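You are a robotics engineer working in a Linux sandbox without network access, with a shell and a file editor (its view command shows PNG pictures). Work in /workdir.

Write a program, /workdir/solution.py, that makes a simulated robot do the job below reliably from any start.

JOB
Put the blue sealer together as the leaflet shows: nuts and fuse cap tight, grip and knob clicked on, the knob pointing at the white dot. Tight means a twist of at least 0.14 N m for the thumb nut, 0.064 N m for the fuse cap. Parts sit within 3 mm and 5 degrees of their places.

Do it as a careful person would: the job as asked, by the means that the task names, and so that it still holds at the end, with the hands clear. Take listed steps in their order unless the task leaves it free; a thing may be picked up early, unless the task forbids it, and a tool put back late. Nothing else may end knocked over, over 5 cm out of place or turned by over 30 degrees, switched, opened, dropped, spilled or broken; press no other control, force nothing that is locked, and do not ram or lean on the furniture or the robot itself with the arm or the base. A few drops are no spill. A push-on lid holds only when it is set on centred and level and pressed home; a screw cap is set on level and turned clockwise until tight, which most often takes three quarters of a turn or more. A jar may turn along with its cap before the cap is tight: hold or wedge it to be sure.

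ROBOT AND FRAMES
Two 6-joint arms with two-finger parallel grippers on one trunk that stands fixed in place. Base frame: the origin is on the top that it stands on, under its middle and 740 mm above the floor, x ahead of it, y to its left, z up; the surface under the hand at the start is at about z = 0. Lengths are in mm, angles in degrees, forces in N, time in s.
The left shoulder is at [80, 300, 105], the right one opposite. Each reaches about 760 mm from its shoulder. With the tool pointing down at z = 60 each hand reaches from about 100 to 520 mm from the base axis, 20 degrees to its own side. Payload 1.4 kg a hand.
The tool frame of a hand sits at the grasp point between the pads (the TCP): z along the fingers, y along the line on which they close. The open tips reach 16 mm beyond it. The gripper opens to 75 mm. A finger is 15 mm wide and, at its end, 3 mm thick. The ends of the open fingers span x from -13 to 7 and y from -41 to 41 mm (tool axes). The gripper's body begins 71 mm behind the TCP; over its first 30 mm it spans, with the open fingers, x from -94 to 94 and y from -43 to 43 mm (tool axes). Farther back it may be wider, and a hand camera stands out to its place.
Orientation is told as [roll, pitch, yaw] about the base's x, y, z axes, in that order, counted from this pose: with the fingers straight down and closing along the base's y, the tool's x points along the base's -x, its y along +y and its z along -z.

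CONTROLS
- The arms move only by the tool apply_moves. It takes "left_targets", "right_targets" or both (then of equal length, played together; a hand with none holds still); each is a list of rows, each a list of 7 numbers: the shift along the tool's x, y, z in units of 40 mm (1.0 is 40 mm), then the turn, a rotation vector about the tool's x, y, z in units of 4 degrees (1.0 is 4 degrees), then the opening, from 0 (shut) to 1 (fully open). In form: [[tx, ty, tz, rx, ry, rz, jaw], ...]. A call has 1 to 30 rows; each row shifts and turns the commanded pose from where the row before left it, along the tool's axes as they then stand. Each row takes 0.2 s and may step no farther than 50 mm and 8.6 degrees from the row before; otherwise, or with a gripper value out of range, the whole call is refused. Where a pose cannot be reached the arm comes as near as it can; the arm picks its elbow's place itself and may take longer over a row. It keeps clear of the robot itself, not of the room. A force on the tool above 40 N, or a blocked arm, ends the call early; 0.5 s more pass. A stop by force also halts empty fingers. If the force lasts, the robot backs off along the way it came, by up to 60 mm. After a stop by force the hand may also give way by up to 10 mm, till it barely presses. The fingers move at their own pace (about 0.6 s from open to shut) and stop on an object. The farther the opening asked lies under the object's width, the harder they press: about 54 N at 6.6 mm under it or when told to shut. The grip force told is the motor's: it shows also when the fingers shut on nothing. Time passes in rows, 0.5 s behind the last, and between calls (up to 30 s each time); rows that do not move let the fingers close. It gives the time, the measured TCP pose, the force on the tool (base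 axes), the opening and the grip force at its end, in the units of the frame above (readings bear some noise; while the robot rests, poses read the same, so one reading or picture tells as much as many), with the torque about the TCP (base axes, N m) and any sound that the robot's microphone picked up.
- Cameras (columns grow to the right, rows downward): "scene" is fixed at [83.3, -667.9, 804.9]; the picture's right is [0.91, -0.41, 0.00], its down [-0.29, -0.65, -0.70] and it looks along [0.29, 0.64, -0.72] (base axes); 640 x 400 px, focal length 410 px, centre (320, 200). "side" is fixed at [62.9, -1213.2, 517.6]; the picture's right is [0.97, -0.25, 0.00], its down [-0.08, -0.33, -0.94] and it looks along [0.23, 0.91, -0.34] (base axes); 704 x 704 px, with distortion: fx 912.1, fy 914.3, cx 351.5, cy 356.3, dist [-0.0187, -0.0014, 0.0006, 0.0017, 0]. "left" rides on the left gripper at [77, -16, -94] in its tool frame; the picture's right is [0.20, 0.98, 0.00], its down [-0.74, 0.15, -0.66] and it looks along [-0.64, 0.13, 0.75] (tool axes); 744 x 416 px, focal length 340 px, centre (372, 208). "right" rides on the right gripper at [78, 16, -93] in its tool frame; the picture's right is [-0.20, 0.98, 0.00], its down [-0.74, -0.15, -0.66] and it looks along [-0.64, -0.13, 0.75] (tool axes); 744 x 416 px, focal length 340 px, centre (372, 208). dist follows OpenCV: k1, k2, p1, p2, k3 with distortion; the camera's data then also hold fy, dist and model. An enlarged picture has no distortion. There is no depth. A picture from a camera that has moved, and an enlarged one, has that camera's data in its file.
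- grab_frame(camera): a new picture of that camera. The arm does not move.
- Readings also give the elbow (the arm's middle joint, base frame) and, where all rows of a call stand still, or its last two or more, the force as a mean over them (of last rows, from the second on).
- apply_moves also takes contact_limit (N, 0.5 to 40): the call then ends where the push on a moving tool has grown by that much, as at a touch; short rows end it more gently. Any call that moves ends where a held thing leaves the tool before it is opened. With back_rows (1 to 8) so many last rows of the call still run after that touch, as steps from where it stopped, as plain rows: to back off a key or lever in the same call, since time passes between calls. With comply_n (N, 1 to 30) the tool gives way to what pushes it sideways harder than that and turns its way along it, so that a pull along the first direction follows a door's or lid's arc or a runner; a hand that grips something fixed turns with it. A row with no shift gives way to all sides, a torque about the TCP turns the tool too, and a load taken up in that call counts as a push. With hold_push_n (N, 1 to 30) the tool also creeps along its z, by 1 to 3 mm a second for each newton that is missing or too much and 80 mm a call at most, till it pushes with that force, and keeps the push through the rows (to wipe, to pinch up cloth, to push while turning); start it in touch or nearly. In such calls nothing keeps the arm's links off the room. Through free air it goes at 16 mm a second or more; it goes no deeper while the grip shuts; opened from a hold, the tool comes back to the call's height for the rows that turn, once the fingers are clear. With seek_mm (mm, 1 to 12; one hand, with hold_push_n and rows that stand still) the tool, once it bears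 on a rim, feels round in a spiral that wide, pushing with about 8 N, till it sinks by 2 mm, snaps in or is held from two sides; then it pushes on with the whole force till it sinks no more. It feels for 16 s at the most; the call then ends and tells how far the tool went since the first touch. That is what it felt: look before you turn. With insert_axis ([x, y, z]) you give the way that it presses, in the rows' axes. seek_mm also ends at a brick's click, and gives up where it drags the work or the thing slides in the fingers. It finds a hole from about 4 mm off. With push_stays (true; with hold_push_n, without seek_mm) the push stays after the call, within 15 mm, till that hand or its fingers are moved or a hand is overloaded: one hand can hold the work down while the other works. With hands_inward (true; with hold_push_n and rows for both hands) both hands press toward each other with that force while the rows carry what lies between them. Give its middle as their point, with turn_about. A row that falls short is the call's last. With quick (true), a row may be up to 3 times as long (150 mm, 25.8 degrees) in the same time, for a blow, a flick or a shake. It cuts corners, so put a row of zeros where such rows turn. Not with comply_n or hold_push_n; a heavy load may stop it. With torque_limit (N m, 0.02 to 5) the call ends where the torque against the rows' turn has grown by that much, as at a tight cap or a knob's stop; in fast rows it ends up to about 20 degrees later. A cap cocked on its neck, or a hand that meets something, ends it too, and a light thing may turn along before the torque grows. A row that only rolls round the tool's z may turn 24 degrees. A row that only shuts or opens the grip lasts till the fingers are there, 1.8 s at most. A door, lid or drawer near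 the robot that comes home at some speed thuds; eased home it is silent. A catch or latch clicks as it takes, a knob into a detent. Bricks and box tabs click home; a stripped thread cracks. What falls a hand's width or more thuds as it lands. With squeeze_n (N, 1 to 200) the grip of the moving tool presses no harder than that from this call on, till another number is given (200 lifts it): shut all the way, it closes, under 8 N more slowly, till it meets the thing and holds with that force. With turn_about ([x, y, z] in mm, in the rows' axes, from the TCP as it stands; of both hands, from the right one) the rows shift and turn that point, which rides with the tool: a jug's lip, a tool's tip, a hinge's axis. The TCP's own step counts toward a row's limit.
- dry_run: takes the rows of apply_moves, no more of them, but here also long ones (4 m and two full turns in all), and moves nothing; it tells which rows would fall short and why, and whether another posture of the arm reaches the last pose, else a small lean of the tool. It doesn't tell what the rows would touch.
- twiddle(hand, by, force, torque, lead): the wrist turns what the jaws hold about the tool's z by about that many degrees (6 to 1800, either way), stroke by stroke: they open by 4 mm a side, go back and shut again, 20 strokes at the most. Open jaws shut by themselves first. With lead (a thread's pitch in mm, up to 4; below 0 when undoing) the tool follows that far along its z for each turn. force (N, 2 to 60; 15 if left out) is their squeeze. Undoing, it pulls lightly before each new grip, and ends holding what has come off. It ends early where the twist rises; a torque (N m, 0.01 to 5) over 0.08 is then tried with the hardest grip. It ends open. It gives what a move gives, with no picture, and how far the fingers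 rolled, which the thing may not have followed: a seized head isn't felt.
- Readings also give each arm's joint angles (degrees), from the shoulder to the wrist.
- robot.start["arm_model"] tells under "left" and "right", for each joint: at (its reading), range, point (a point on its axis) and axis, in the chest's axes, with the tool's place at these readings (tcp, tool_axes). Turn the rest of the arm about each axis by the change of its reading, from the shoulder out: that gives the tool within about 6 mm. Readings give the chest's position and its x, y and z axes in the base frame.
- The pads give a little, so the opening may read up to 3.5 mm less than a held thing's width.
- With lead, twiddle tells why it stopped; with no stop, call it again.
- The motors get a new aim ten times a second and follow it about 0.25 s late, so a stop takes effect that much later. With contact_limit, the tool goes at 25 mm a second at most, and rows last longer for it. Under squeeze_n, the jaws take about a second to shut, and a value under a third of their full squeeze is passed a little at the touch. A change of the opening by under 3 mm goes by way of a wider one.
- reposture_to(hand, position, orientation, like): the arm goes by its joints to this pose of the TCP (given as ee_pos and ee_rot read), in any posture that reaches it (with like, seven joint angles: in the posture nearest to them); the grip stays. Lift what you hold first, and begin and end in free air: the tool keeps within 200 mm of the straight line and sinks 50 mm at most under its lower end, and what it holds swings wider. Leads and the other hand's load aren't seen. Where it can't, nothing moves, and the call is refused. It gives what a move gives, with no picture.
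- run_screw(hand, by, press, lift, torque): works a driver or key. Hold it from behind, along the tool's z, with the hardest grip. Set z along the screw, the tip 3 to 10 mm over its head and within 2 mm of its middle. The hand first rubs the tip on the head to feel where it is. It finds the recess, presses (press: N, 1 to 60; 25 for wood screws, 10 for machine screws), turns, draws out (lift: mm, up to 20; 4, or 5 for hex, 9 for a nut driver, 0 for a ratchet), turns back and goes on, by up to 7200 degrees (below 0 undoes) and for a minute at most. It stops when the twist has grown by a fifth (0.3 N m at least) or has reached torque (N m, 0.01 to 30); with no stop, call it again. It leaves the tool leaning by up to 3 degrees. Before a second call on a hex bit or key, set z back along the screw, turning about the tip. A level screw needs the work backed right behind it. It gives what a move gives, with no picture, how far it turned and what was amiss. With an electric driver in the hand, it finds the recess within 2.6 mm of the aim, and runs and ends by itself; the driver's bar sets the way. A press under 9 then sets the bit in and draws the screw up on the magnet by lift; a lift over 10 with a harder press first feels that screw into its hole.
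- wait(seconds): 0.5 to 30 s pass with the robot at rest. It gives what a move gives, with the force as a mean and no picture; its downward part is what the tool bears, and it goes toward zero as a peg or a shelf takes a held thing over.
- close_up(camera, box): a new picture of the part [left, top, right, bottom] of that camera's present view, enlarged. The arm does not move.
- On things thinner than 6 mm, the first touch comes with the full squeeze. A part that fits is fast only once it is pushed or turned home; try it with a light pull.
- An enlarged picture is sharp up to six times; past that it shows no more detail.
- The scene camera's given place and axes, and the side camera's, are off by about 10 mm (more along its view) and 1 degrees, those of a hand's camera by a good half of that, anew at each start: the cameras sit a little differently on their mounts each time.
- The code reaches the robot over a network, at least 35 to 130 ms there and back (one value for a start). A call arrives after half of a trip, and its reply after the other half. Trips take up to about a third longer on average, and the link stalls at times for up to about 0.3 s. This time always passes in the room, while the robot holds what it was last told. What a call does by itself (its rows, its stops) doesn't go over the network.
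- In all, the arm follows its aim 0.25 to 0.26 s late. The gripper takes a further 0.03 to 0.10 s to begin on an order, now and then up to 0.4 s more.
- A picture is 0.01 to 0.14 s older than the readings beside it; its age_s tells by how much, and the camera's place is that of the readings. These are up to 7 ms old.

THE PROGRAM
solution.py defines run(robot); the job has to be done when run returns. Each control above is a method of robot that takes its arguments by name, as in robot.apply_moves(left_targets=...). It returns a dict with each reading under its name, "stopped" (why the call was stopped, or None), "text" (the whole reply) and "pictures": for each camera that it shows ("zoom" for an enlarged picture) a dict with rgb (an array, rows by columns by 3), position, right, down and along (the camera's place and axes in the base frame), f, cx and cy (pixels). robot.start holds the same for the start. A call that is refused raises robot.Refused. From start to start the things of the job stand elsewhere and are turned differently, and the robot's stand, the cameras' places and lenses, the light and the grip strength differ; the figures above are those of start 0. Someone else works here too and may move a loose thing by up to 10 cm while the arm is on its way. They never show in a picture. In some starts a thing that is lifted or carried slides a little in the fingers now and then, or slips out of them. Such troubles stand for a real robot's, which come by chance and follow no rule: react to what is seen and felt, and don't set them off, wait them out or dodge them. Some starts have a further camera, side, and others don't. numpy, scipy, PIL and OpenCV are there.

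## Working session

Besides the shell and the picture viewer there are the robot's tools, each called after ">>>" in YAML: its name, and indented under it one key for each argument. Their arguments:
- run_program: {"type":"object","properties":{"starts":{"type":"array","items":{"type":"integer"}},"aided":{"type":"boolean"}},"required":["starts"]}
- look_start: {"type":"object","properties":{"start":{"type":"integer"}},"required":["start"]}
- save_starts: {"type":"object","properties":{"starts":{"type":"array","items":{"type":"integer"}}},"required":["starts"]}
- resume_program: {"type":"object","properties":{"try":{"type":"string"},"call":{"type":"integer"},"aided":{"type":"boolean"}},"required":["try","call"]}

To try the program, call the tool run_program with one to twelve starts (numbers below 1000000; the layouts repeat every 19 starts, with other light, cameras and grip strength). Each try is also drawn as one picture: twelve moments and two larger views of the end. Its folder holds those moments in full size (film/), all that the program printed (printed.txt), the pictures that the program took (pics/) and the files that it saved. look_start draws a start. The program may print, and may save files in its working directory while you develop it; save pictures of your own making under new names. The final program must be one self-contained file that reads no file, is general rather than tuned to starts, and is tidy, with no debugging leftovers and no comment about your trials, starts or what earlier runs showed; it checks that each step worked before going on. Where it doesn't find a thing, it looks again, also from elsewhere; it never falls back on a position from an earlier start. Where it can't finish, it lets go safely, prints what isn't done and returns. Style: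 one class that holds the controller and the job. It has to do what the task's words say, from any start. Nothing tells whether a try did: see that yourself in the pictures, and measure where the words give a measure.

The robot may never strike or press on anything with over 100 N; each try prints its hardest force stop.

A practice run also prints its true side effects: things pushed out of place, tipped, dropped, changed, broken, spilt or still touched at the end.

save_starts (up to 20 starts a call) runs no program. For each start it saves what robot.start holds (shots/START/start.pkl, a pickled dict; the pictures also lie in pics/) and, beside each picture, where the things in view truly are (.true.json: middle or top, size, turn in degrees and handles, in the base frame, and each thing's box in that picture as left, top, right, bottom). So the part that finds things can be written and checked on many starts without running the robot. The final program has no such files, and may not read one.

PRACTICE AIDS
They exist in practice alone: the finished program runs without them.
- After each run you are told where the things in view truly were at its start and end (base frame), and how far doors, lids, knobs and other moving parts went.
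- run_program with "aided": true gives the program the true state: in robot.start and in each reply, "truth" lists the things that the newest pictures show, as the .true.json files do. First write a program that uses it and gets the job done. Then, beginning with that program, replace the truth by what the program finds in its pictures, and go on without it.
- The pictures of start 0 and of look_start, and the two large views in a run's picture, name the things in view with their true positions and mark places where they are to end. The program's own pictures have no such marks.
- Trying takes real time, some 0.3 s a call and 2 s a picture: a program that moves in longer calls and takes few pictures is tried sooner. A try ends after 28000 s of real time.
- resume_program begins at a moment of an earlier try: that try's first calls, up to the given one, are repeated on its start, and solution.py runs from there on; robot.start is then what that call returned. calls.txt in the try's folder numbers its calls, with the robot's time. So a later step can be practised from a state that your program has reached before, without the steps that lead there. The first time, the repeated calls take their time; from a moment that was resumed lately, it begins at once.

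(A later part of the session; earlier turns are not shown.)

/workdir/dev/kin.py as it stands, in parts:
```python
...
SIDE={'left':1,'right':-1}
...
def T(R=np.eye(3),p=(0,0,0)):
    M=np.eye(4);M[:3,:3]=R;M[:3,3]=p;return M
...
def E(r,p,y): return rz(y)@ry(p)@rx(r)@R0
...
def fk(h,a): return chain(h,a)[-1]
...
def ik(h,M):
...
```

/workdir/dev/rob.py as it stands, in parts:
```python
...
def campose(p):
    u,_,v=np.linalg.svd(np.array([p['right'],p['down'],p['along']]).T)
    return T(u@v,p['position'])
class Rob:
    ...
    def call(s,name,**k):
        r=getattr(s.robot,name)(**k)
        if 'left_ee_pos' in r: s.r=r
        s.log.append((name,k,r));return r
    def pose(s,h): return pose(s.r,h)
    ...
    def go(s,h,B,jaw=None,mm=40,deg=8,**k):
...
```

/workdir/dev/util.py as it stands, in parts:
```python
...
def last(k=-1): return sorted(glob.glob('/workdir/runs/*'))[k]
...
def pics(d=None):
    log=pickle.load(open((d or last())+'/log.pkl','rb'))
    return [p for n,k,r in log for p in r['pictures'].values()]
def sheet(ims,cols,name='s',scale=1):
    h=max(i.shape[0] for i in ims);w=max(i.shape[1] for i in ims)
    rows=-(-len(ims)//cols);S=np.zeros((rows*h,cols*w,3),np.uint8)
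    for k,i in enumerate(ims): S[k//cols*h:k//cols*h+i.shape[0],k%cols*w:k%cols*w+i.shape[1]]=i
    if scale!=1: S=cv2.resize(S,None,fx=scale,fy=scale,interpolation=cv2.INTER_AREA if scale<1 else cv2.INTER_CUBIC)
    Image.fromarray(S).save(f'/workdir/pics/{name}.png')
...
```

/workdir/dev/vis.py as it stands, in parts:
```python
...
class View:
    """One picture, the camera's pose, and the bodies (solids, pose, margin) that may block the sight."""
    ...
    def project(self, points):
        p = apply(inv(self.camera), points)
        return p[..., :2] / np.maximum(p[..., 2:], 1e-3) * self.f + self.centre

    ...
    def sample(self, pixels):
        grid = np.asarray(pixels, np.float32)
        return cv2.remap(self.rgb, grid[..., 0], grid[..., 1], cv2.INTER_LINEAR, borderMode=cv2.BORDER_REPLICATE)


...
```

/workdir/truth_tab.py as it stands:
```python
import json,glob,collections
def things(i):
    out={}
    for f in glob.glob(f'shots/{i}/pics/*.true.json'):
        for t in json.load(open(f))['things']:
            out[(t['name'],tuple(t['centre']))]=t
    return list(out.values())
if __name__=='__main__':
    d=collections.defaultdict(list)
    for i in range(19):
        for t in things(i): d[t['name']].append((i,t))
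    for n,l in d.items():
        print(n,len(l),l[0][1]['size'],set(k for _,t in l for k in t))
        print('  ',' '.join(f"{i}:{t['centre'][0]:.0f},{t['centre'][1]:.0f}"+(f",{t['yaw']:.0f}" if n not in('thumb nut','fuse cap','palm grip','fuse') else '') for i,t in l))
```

View /workdir/pics/s.png

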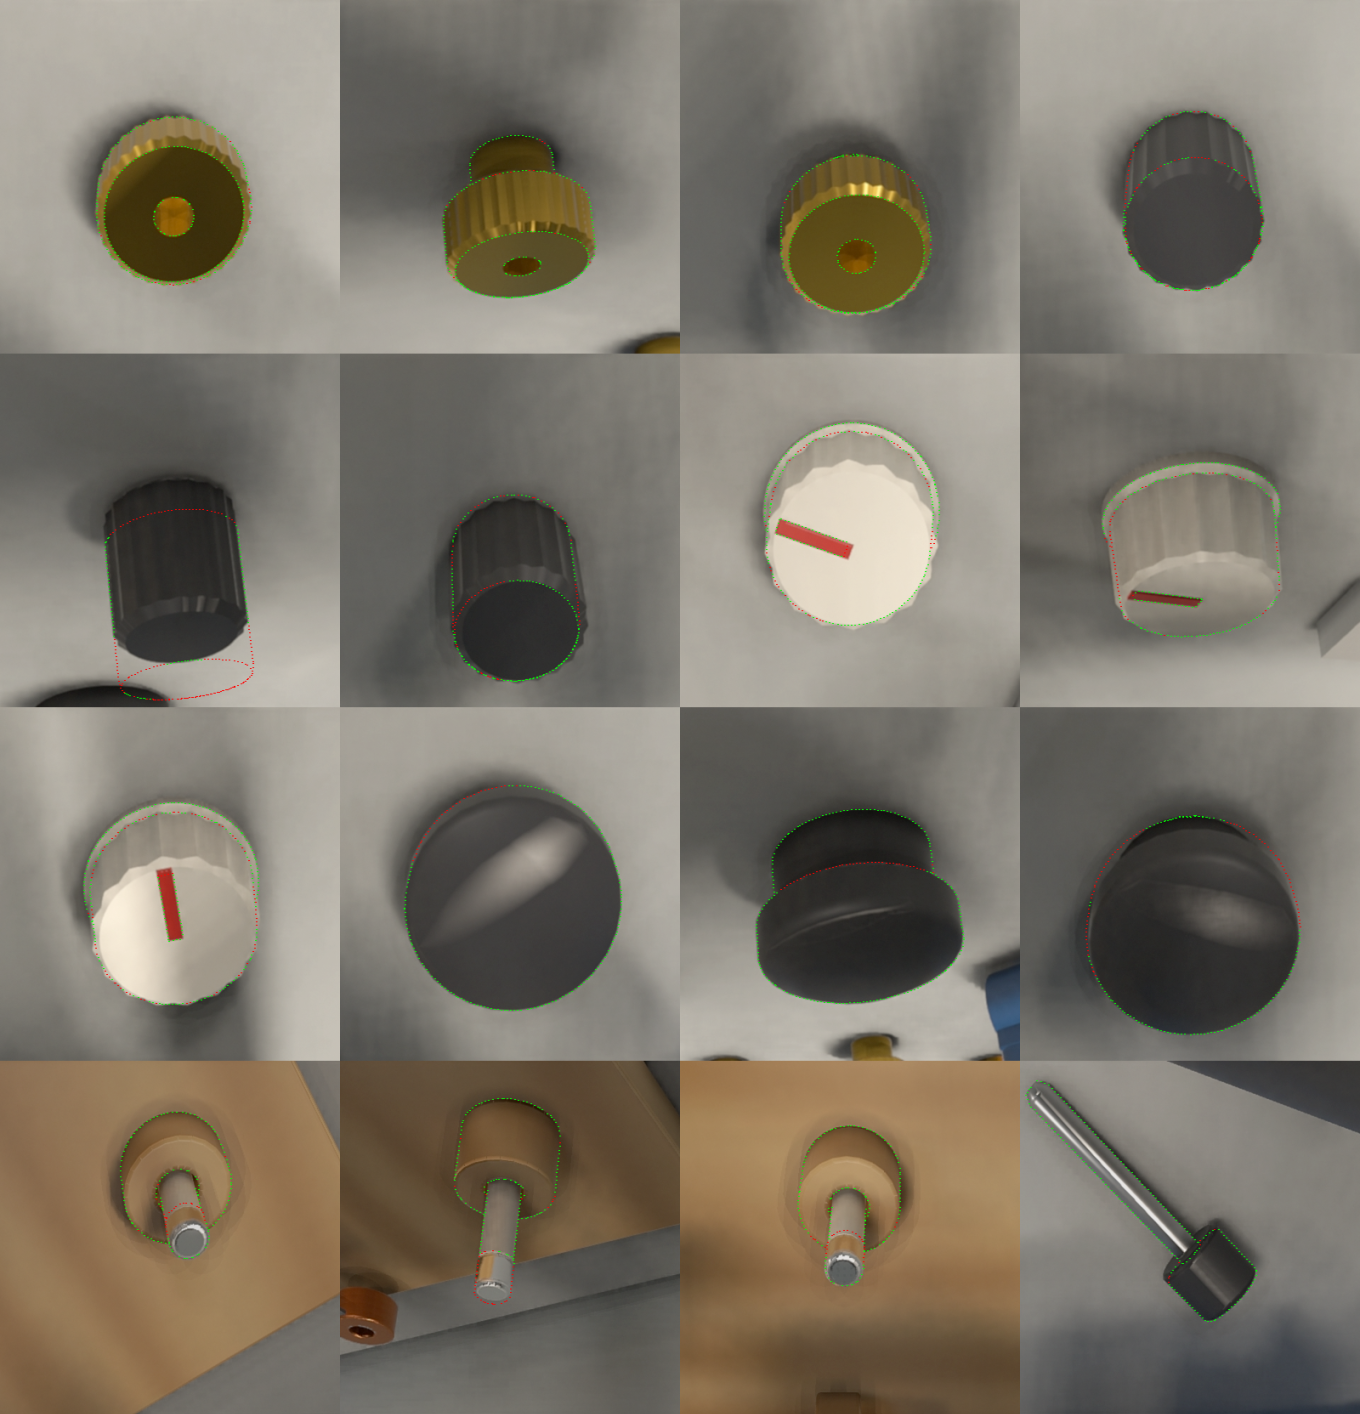

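```bash
cd /workdir/dev; python3 cal_parts.py strip cover elem arm
```

```text
strip
w=9.96(0.09) h=8.01(0.18) d=52.01(0.32) r=2.69(0.19) r0=2.91(0.16)
scores [0.74 0.71 0.94]
cover
w=12.49(0.20) h=16.77(0.83) f=20.67(0.47) t=1.42(0.87)
scores [0.72 0.96]
elem
r=7.91(0.14) h=8.16(0.33) rh=3.23(0.18) w=1.96(0.07) z0=6.55(0.21) z1=7.33(0.30)
scores [0.87 0.93 0.86]
arm
x0=-144.04(1.07) x1=142.15(1.06) w=13.92(0.27) z0=17.93(0.87) z1=36.05(0.85) s=2.04(1.15) px=-124.13(1.03) pr=2.86(0.50) ph=45.67(1.38) lx=133.74(1.11) lz=11.23(0.88) lr=10.23(0.58) lw=13.93(0.61) q0=-75.27(0.70) q1=55.24(1.38) qw=7.96(0.85) qh=4.00(1.50)
scores [0.88 0.74 0.99]
```

View /workdir/pics/s.png

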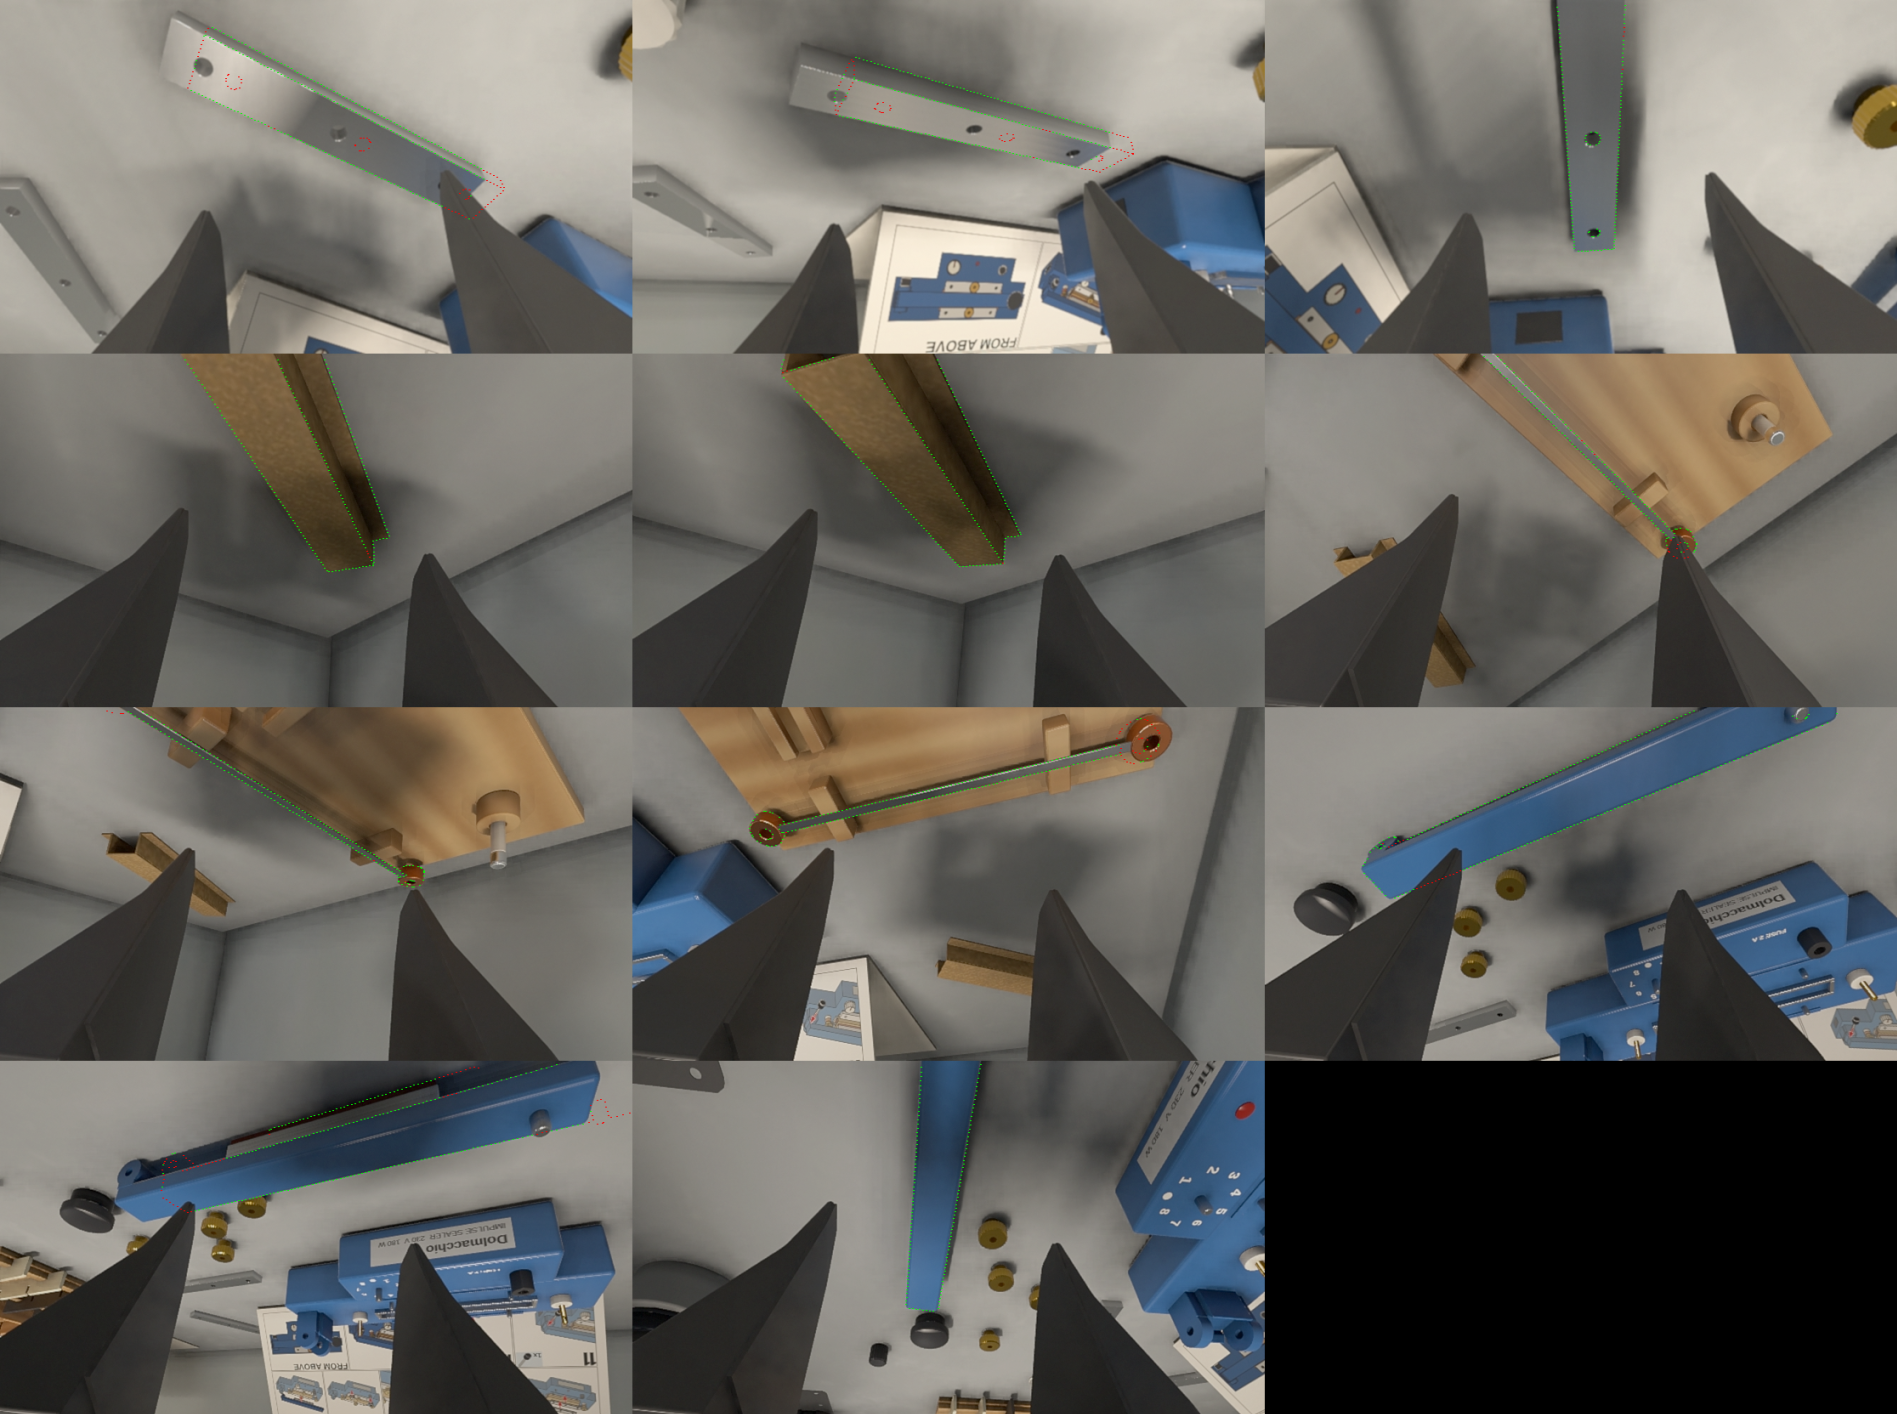

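```bash
cd /workdir/dev; cat > top.py <<'E'
from util import *; from rob import *; from vis import *
import sys; sys.path.insert(0,'..')
from truth_tab import things
ims=[]
for i in (1,13,8,10,5,11,3,9):
    s=pickle.load(open(f'../shots/{i}/start.pkl','rb'));p=s['pictures']['scene'];V=View(p,campose(p))
    b=[t for t in things(i) if t['name']=='sealer base'][0]['centre']
    X,Y=np.meshgrid(np.arange(800,-100,-2.),np.arange(600,-800,-2.)+b[1],indexing='ij')
    px=V.project(np.stack([X,Y,0*X],-1));im=V.sample(px)*((px>0)&(px<V.size)).all(-1)[...,None]
    im=(255*(im/255)**.7).astype(np.uint8)
    for x in range(0,800,100): im[(800-x)//2,::6]=(255,255,0)
    for y in range(-700,600,100): im[::6,(600-y)//2]=(255,255,0) if y else (255,0,0)
    cv2.putText(im,f'{i} {b}',(5,440),0,.6,(255,255,255));ims.append(im)
sheet(ims,2,'s',1)
E
python3 top.py
```

```text
Traceback (most recent call last):
  File "/workdir/dev/top.py", line 7, in <module>
    b=[t for t in things(i) if t['name']=='sealer base'][0]['centre']
      ~~~~~~~~~~~~~~~~~~~~~~~~~~~~~~~~~~~~~~~~~~~~~~~~~~^^^
IndexError: list index out of range
```

View /workdir/pics/s.png

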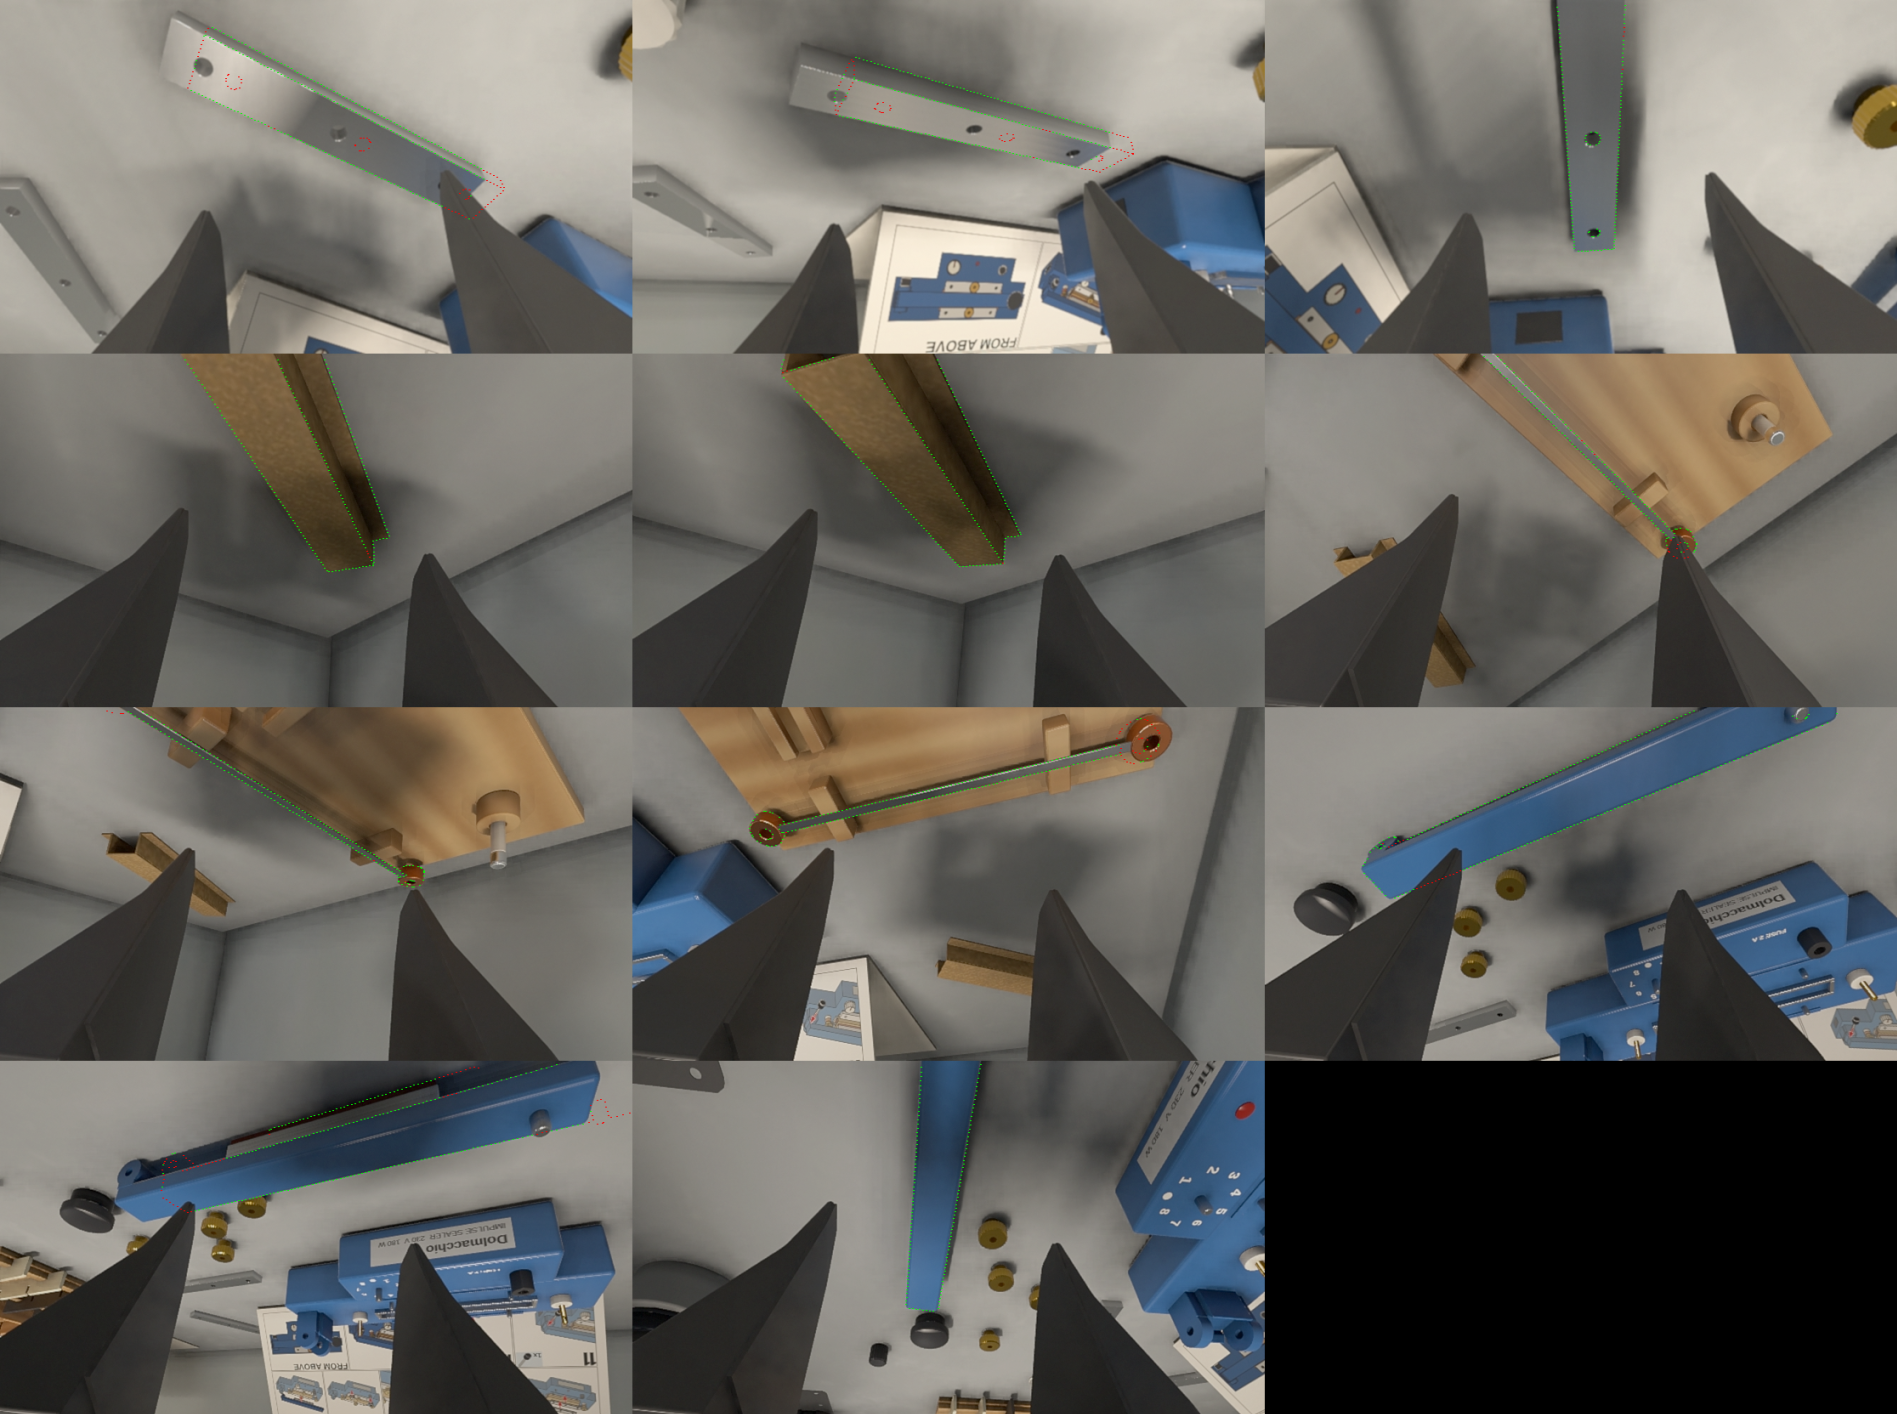

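```bash
cd /workdir/dev; sed -i "s#f'shots/#f'/workdir/shots/#" ../truth_tab.py; rm ../pics/s.png; python3 top.py
```

```text
(no output)
```

View /workdir/pics/s.png

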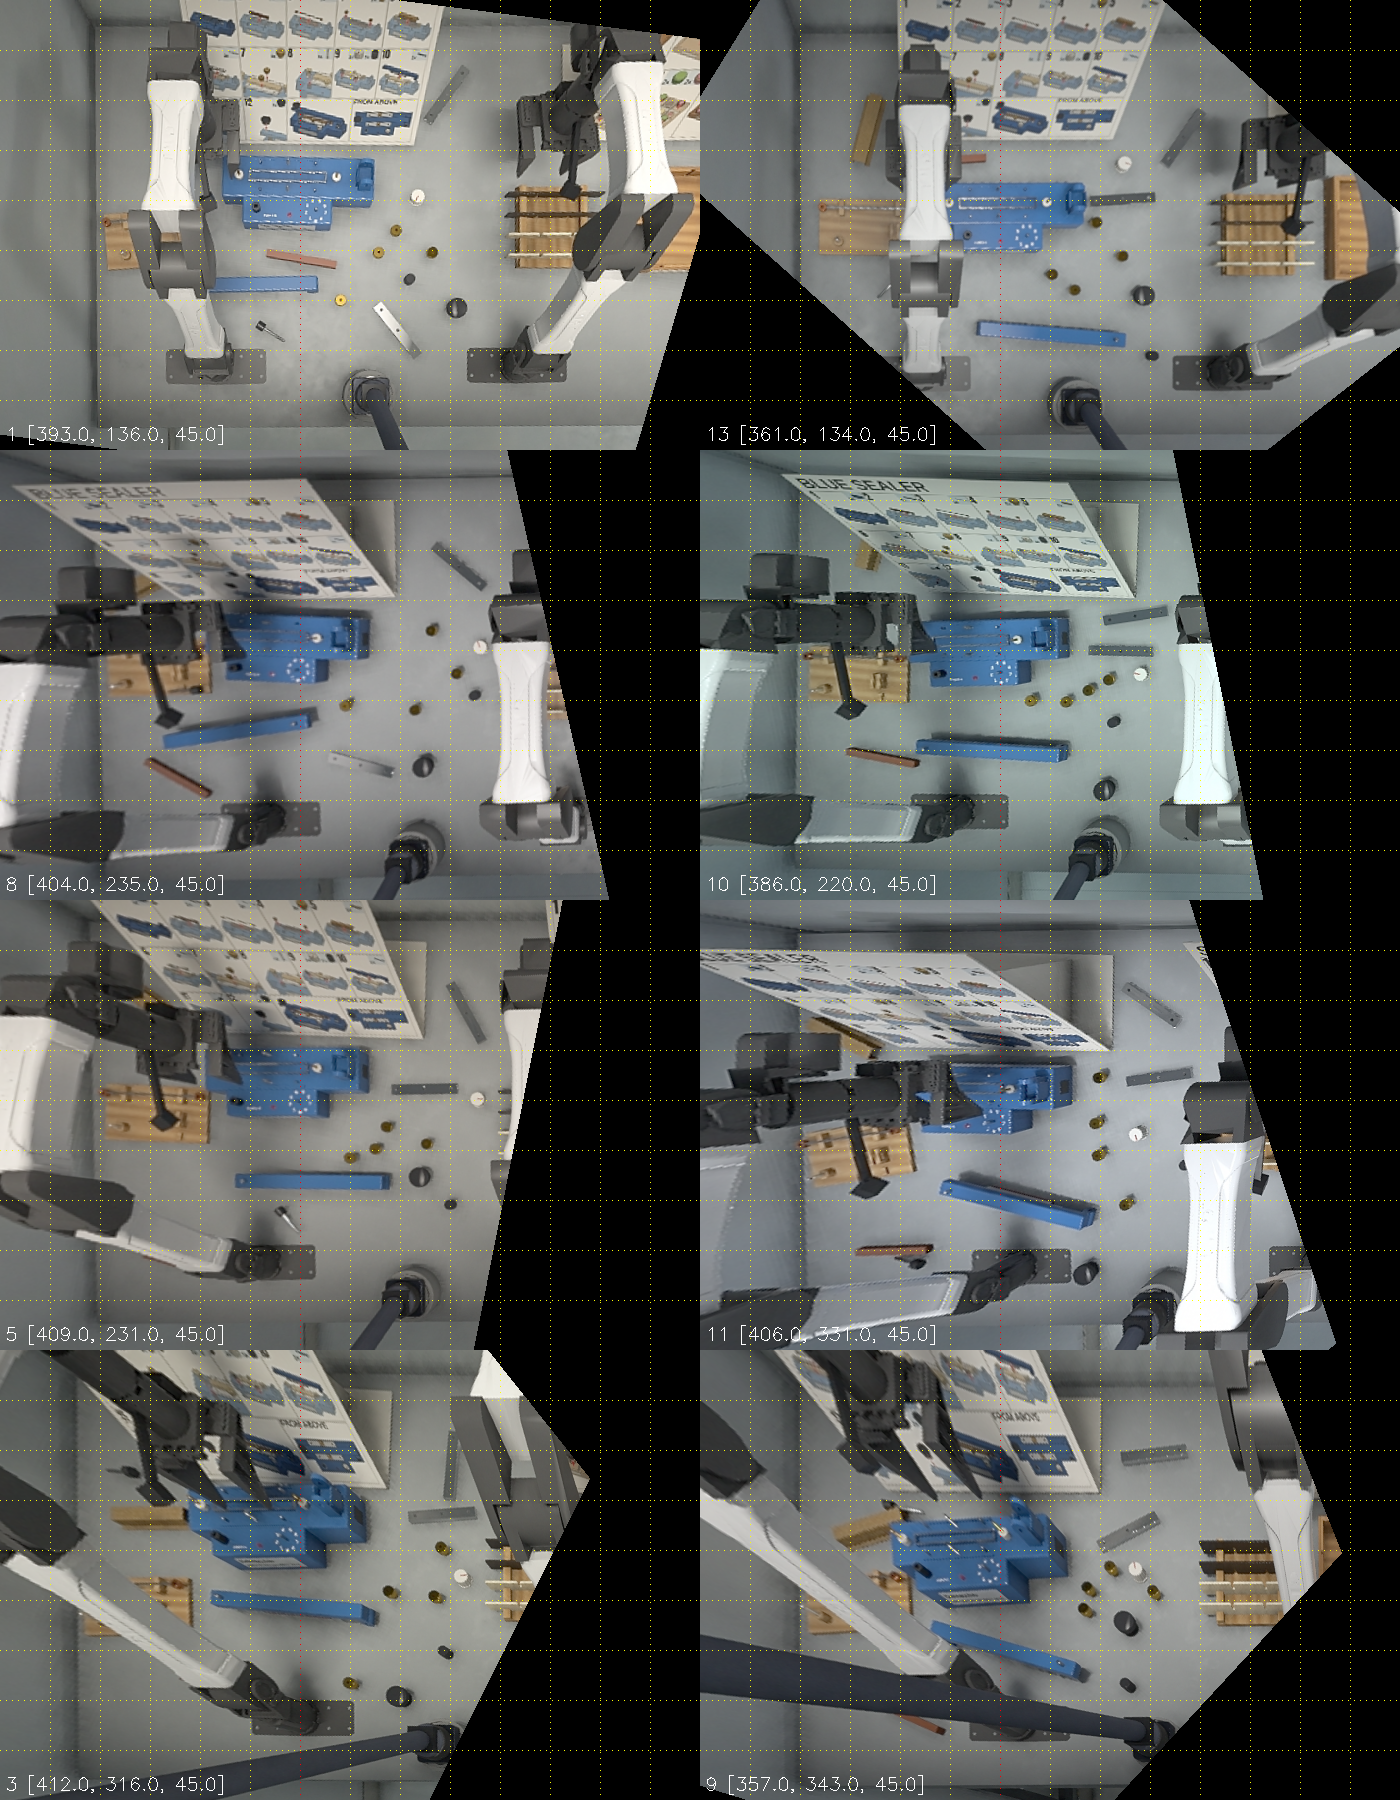

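```bash
cd /workdir
cat > solution.py <<'E'
import sys; sys.path.insert(0,'/workdir/dev')
from rob import *
def run(robot):
    b=Rob(robot);rng=np.random.default_rng(0);out=[]
    for h in ('left','right'):
        b.go(h,T(E(0,-10,0),(330,300*SIDE[h],150)))
        r=b.call('apply_moves',**{h+'_targets':[[.2,0,-.1,0,0,0,1]]*8},contact_limit=0.5);print(r['stopped'])
        aim=[b.pose(h)]
        def play(qs,tag,still=0):
            rows=[]
            for q in qs:
                M=fk(h,q);rows+=b.rows(aim[0],M,1,45,8);aim[0]=M
            rows+=[[0]*6+[1]]*still
            r=b.call('apply_moves',**{h+'_targets':rows})
            if r['stopped'] or any('reach' in k for k in r): print(r['text'])
            out.append((h,tag,np.array(qs),ik(h,b.pose(h)),b.pose(h),aim[0],r[h+'_wrist_force'],r[h+'_torque']))
        for c in ((400,330,0,100),(250,400,0,90),(330,200,-20,130)) if h=='left' else ((400,-300,0,100),):
            M=T(E(0,c[2],20),(c[0],c[1]-(0 if h=='left' else 0),c[3]));q0=ik(h,M)
            a=ik(h,aim[0]);play([a+(q0-a)*t for t in np.linspace(0,1,6)[1:]],'far')
            for i in range(10):
                s=rng.choice([-1,1],6);play([q0-1.5*s,q0-.75*s,q0],'sign')
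            down=q0-ik(h,T(p=(0,0,8))@M);s=np.where(down>=0,1,-1);pre=s*np.maximum(abs(down),1.0)
            for i in range(8):
                q=ik(h,T(p=rng.uniform(-1,1,3))@M)
                play([q-pre*1.3,q-pre*1.3,q-pre*.6,q-pre*.3,q],'rep')
                if i%2: play([q+down*t for t in (.15,.3,.45)],'cont')
            for i in range(8):
                q=ik(h,T(p=rng.uniform(-1,1,3))@M)
                play([q+s*a*(-1)**k for k,a in enumerate((1,.8,.65,.5,.4,.32,.25,.18,.12,.06,0))],'dither')
        b.go(h,T(E(0,-10,0),(330,300*SIDE[h],150)))
    pickle.dump(out,open('out.pkl','wb'))
E
```

```text
(no output)
```

>>> run_program:
  starts: [0]

```text
start 0: the program ran to its end; ended at 228 s after 130 calls; force stops 0; side effects: none; picture: runs/008_start0/film.png
truly, at the start (base frame, mm): sealer base middle [333.0, 37.0, 45.0], turned -91.0 degrees; insulating bar middle [208.0, 308.0, 7.0], turned -57.0 degrees; heating element middle [378.0, 318.0, 18.0], turned -91.0 degrees; strip cover middle [542.0, 327.0, 8.0], turned -136.0 degrees; clamp strip middle [582.0, -291.0, 4.0], turned -111.0 degrees; clamp strip middle [474.0, -270.0, 4.0], turned 87.0 degrees; fuse middle [314.0, 379.0, 24.0], turned 89.0 degrees; pressure arm middle [117.0, 42.0, 23.0], turned -91.0 degrees; hinge pin middle [204.0, 144.0, 7.0], turned 135.0 degrees; thumb nut middle [259.0, -174.0, 9.0], turned -91.0 degrees; thumb nut middle [176.0, -105.0, 9.0], turned 105.0 degrees; thumb nut middle [450.0, -107.0, 9.0], turned 159.0 degrees; thumb nut middle [422.0, -195.0, 9.0], turned -112.0 degrees; fuse cap middle [232.0, -365.0, 11.0], turned -101.0 degrees; timer knob middle [421.0, -273.0, 9.0], turned -80.0 degrees; palm grip middle [245.0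, -238.0, 13.0], turned 89.0 degrees
truly, at the end (base frame, mm): sealer base middle [333.0, 37.0, 45.0], turned -91.0 degrees; insulating bar middle [208.0, 308.0, 7.0], turned -57.0 degrees; heating element middle [378.0, 318.0, 18.0], turned -91.0 degrees; strip cover middle [542.0, 327.0, 8.0], turned -136.0 degrees; clamp strip middle [582.0, -291.0, 4.0], turned -111.0 degrees; clamp strip middle [474.0, -270.0, 4.0], turned 87.0 degrees; fuse middle [314.0, 379.0, 24.0], turned 89.0 degrees; hinge pin middle [204.0, 144.0, 7.0], turned 135.0 degrees; thumb nut middle [259.0, -174.0, 9.0], turned -91.0 degrees; thumb nut middle [176.0, -105.0, 9.0], turned 105.0 degrees; thumb nut middle [450.0, -107.0, 9.0], turned 159.0 degrees; thumb nut middle [422.0, -195.0, 9.0], turned -112.0 degrees; fuse cap middle [232.0, -365.0, 11.0], turned -101.0 degrees; timer knob middle [421.0, -273.0, 9.0], turned -80.0 degrees; palm grip middle [245.0, -238.0, 13.0], turned 89.0 degrees; parts board middle [343.0, 319.0, 12.0], turned -91.0 degrees
stopped in row 1 (left hand): the force on the tool changed by as much as was asked; the commanded pose now lies on the row's line, as far along as the tool got
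time: 59.0
left_ee_pos: [293.6, 370.6, 98.0]
left_ee_rot: [-6.2, -5.4, 11.2]
left_wrist_force: [-1.9, -1.7, -1.5]
left_torque: [0.01, 0.02, -0.03]
left_grip_width: 74.9
left_grasp_force: 0.0
left_joint angles: [-19.9, -0.4, 0.0, 110.7, 65.3, 83.1, -8.8]
left_elbow: [77.9, 306.2, 368.8]
right_ee_pos: [397.5, -295.4, 124.4]
right_ee_rot: [0.4, 0.8, -0.2]
right_wrist_force: [-1.0, -1.1, 0.9]
right_torque: [-0.02, 0.01, 0.01]
right_grip_width: 75.3
right_grasp_force: 0.0
right_joint angles: [0.5, 25.5, 0.0, 73.6, 81.7, 89.6, 0.7]
right_elbow: [192.9, -298.4, 344.6]
left joints allow a turn about the tool's z of: [110.0, -130.0]
the left forearm leant on something, up to 13 N
chest position: [-0.1, -0.0, 105.0]
chest axes: [[1.0, 0.0001, 0.0], [-0.0001, 1.0, 0.0], [0.0, 0.0, 1.0]]
stops so far: 1
stopped in row 5 (left hand): the arm was blocked; the commanded pose is now the measured one
stopped in row 1 (right hand): the force on the tool changed by as much as was asked; the commanded pose now lies on the row's line, as far along as the tool got
```

```bash
cd /workdir/dev; cat > fr.py <<'E'
from util import *; from kin import *
np.set_printoptions(precision=2,suppress=True,linewidth=170)
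O=pickle.load(open(last()+'/out.pkl','rb'))
idx=[i for i,o in enumerate(O) if o[1]=='far']+[len(O)]
for a,b in zip(idx,idx[1:]):
    S=O[a:b];print(S[0][0],S[0][2][-1])
    L=np.array([o[2][-1]-o[3] for o in S if o[1]=='sign']);s=np.array([np.sign(o[2][-1]-o[2][0]) for o in S if o[1]=='sign'])
    co=np.array([np.linalg.lstsq(np.c_[s[:,j],np.ones(len(s))],L[:,j],rcond=None)[0] for j in range(6)])
    print(' dead',co[:,0],'sag',co[:,1],'res',(L-s*co[:,0]-co[:,1]).std(0))
    for t in ('rep','cont','dither'):
        e=np.array([o[4][:3,3]-o[5][:3,3] for o in S if o[1]==t]);print(' ',t,e.mean(0),e.std(0),np.array([o[2][-1]-o[3] for o in S if o[1]==t]).std(0))
E
python3 fr.py
```

```text
left [  6.74  25.05 -10.41 -14.64   0.    13.26]
 dead [0.28 0.3  0.5  0.35 0.39 0.25] sag [-0.14 -0.13  0.5   0.15 -0.15  0.25] res [0.15 0.32 0.21 0.14 0.1  0.16]
  rep [ 3.57 -0.61  0.46] [0.42 0.56 0.9 ] [0.11 0.12 0.29 0.28 0.08 0.12]
  cont [ 4.53 -0.14  1.57] [0.35 0.19 0.5 ] [0.04 0.1  0.16 0.11 0.07 0.05]
  dither [ 2.53  2.14 -0.85] [0.69 0.35 0.46] [0.06 0.17 0.18 0.1  0.07 0.11]
left [ 26.44  -2.37  24.9  -22.53   0.    -6.44]
 dead [-0.03  0.13  0.22  0.21  0.2   0.19] sag [ 6.48 -1.79  4.57  1.6   6.59  2.31] res [0.06 0.17 0.19 0.43 0.19 0.19]
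  rep [ 45.16 -27.9   14.32] [0.92 0.38 0.59] [0.12 0.15 0.17 0.17 0.05 0.17]
  cont [ 45.69 -28.09  14.45] [0.21 0.33 0.3 ] [0.11 0.11 0.12 0.06 0.07 0.08]
  dither [ 44.27 -28.82  10.5 ] [0.59 0.36 0.66] [0.09 0.15 0.15 0.13 0.05 0.1 ]
left [-22.41  -3.29  16.09 -27.84  13.34  40.64]
 dead [0.29 0.49 0.44 0.4  0.33 0.24] sag [3.72 2.58 2.74 3.01 2.38 4.18] res [0.14 0.13 0.14 0.24 0.09 0.12]
  rep [  8.3  -32.15  29.93] [0.46 0.59 0.48] [0.15 0.06 0.13 0.17 0.17 0.15]
  cont [  9.07 -31.74  29.83] [0.32 0.28 0.49] [0.07 0.06 0.19 0.23 0.14 0.13]
  dither [  8.77 -29.51  29.49] [0.77 0.35 0.79] [0.09 0.12 0.16 0.12 0.14 0.08]
right [  2.26  24.49  -9.61 -14.88   0.    17.74]
 dead [0.28 0.44 0.36 0.21 0.3  0.22] sag [ 0.22  0.33 -0.69  0.82  0.16 -0.3 ] res [0.12 0.21 0.28 0.14 0.07 0.11]
  rep [ 1.96 -4.44  4.09] [0.79 0.43 1.12] [0.09 0.13 0.32 0.15 0.08 0.11]
  cont [ 1.91 -4.66  5.22] [0.37 0.45 1.48] [0.06 0.12 0.19 0.15 0.07 0.11]
  dither [ 1.21 -2.12 -1.14] [0.46 0.39 0.68] [0.06 0.1  0.15 0.14 0.07 0.12]
```

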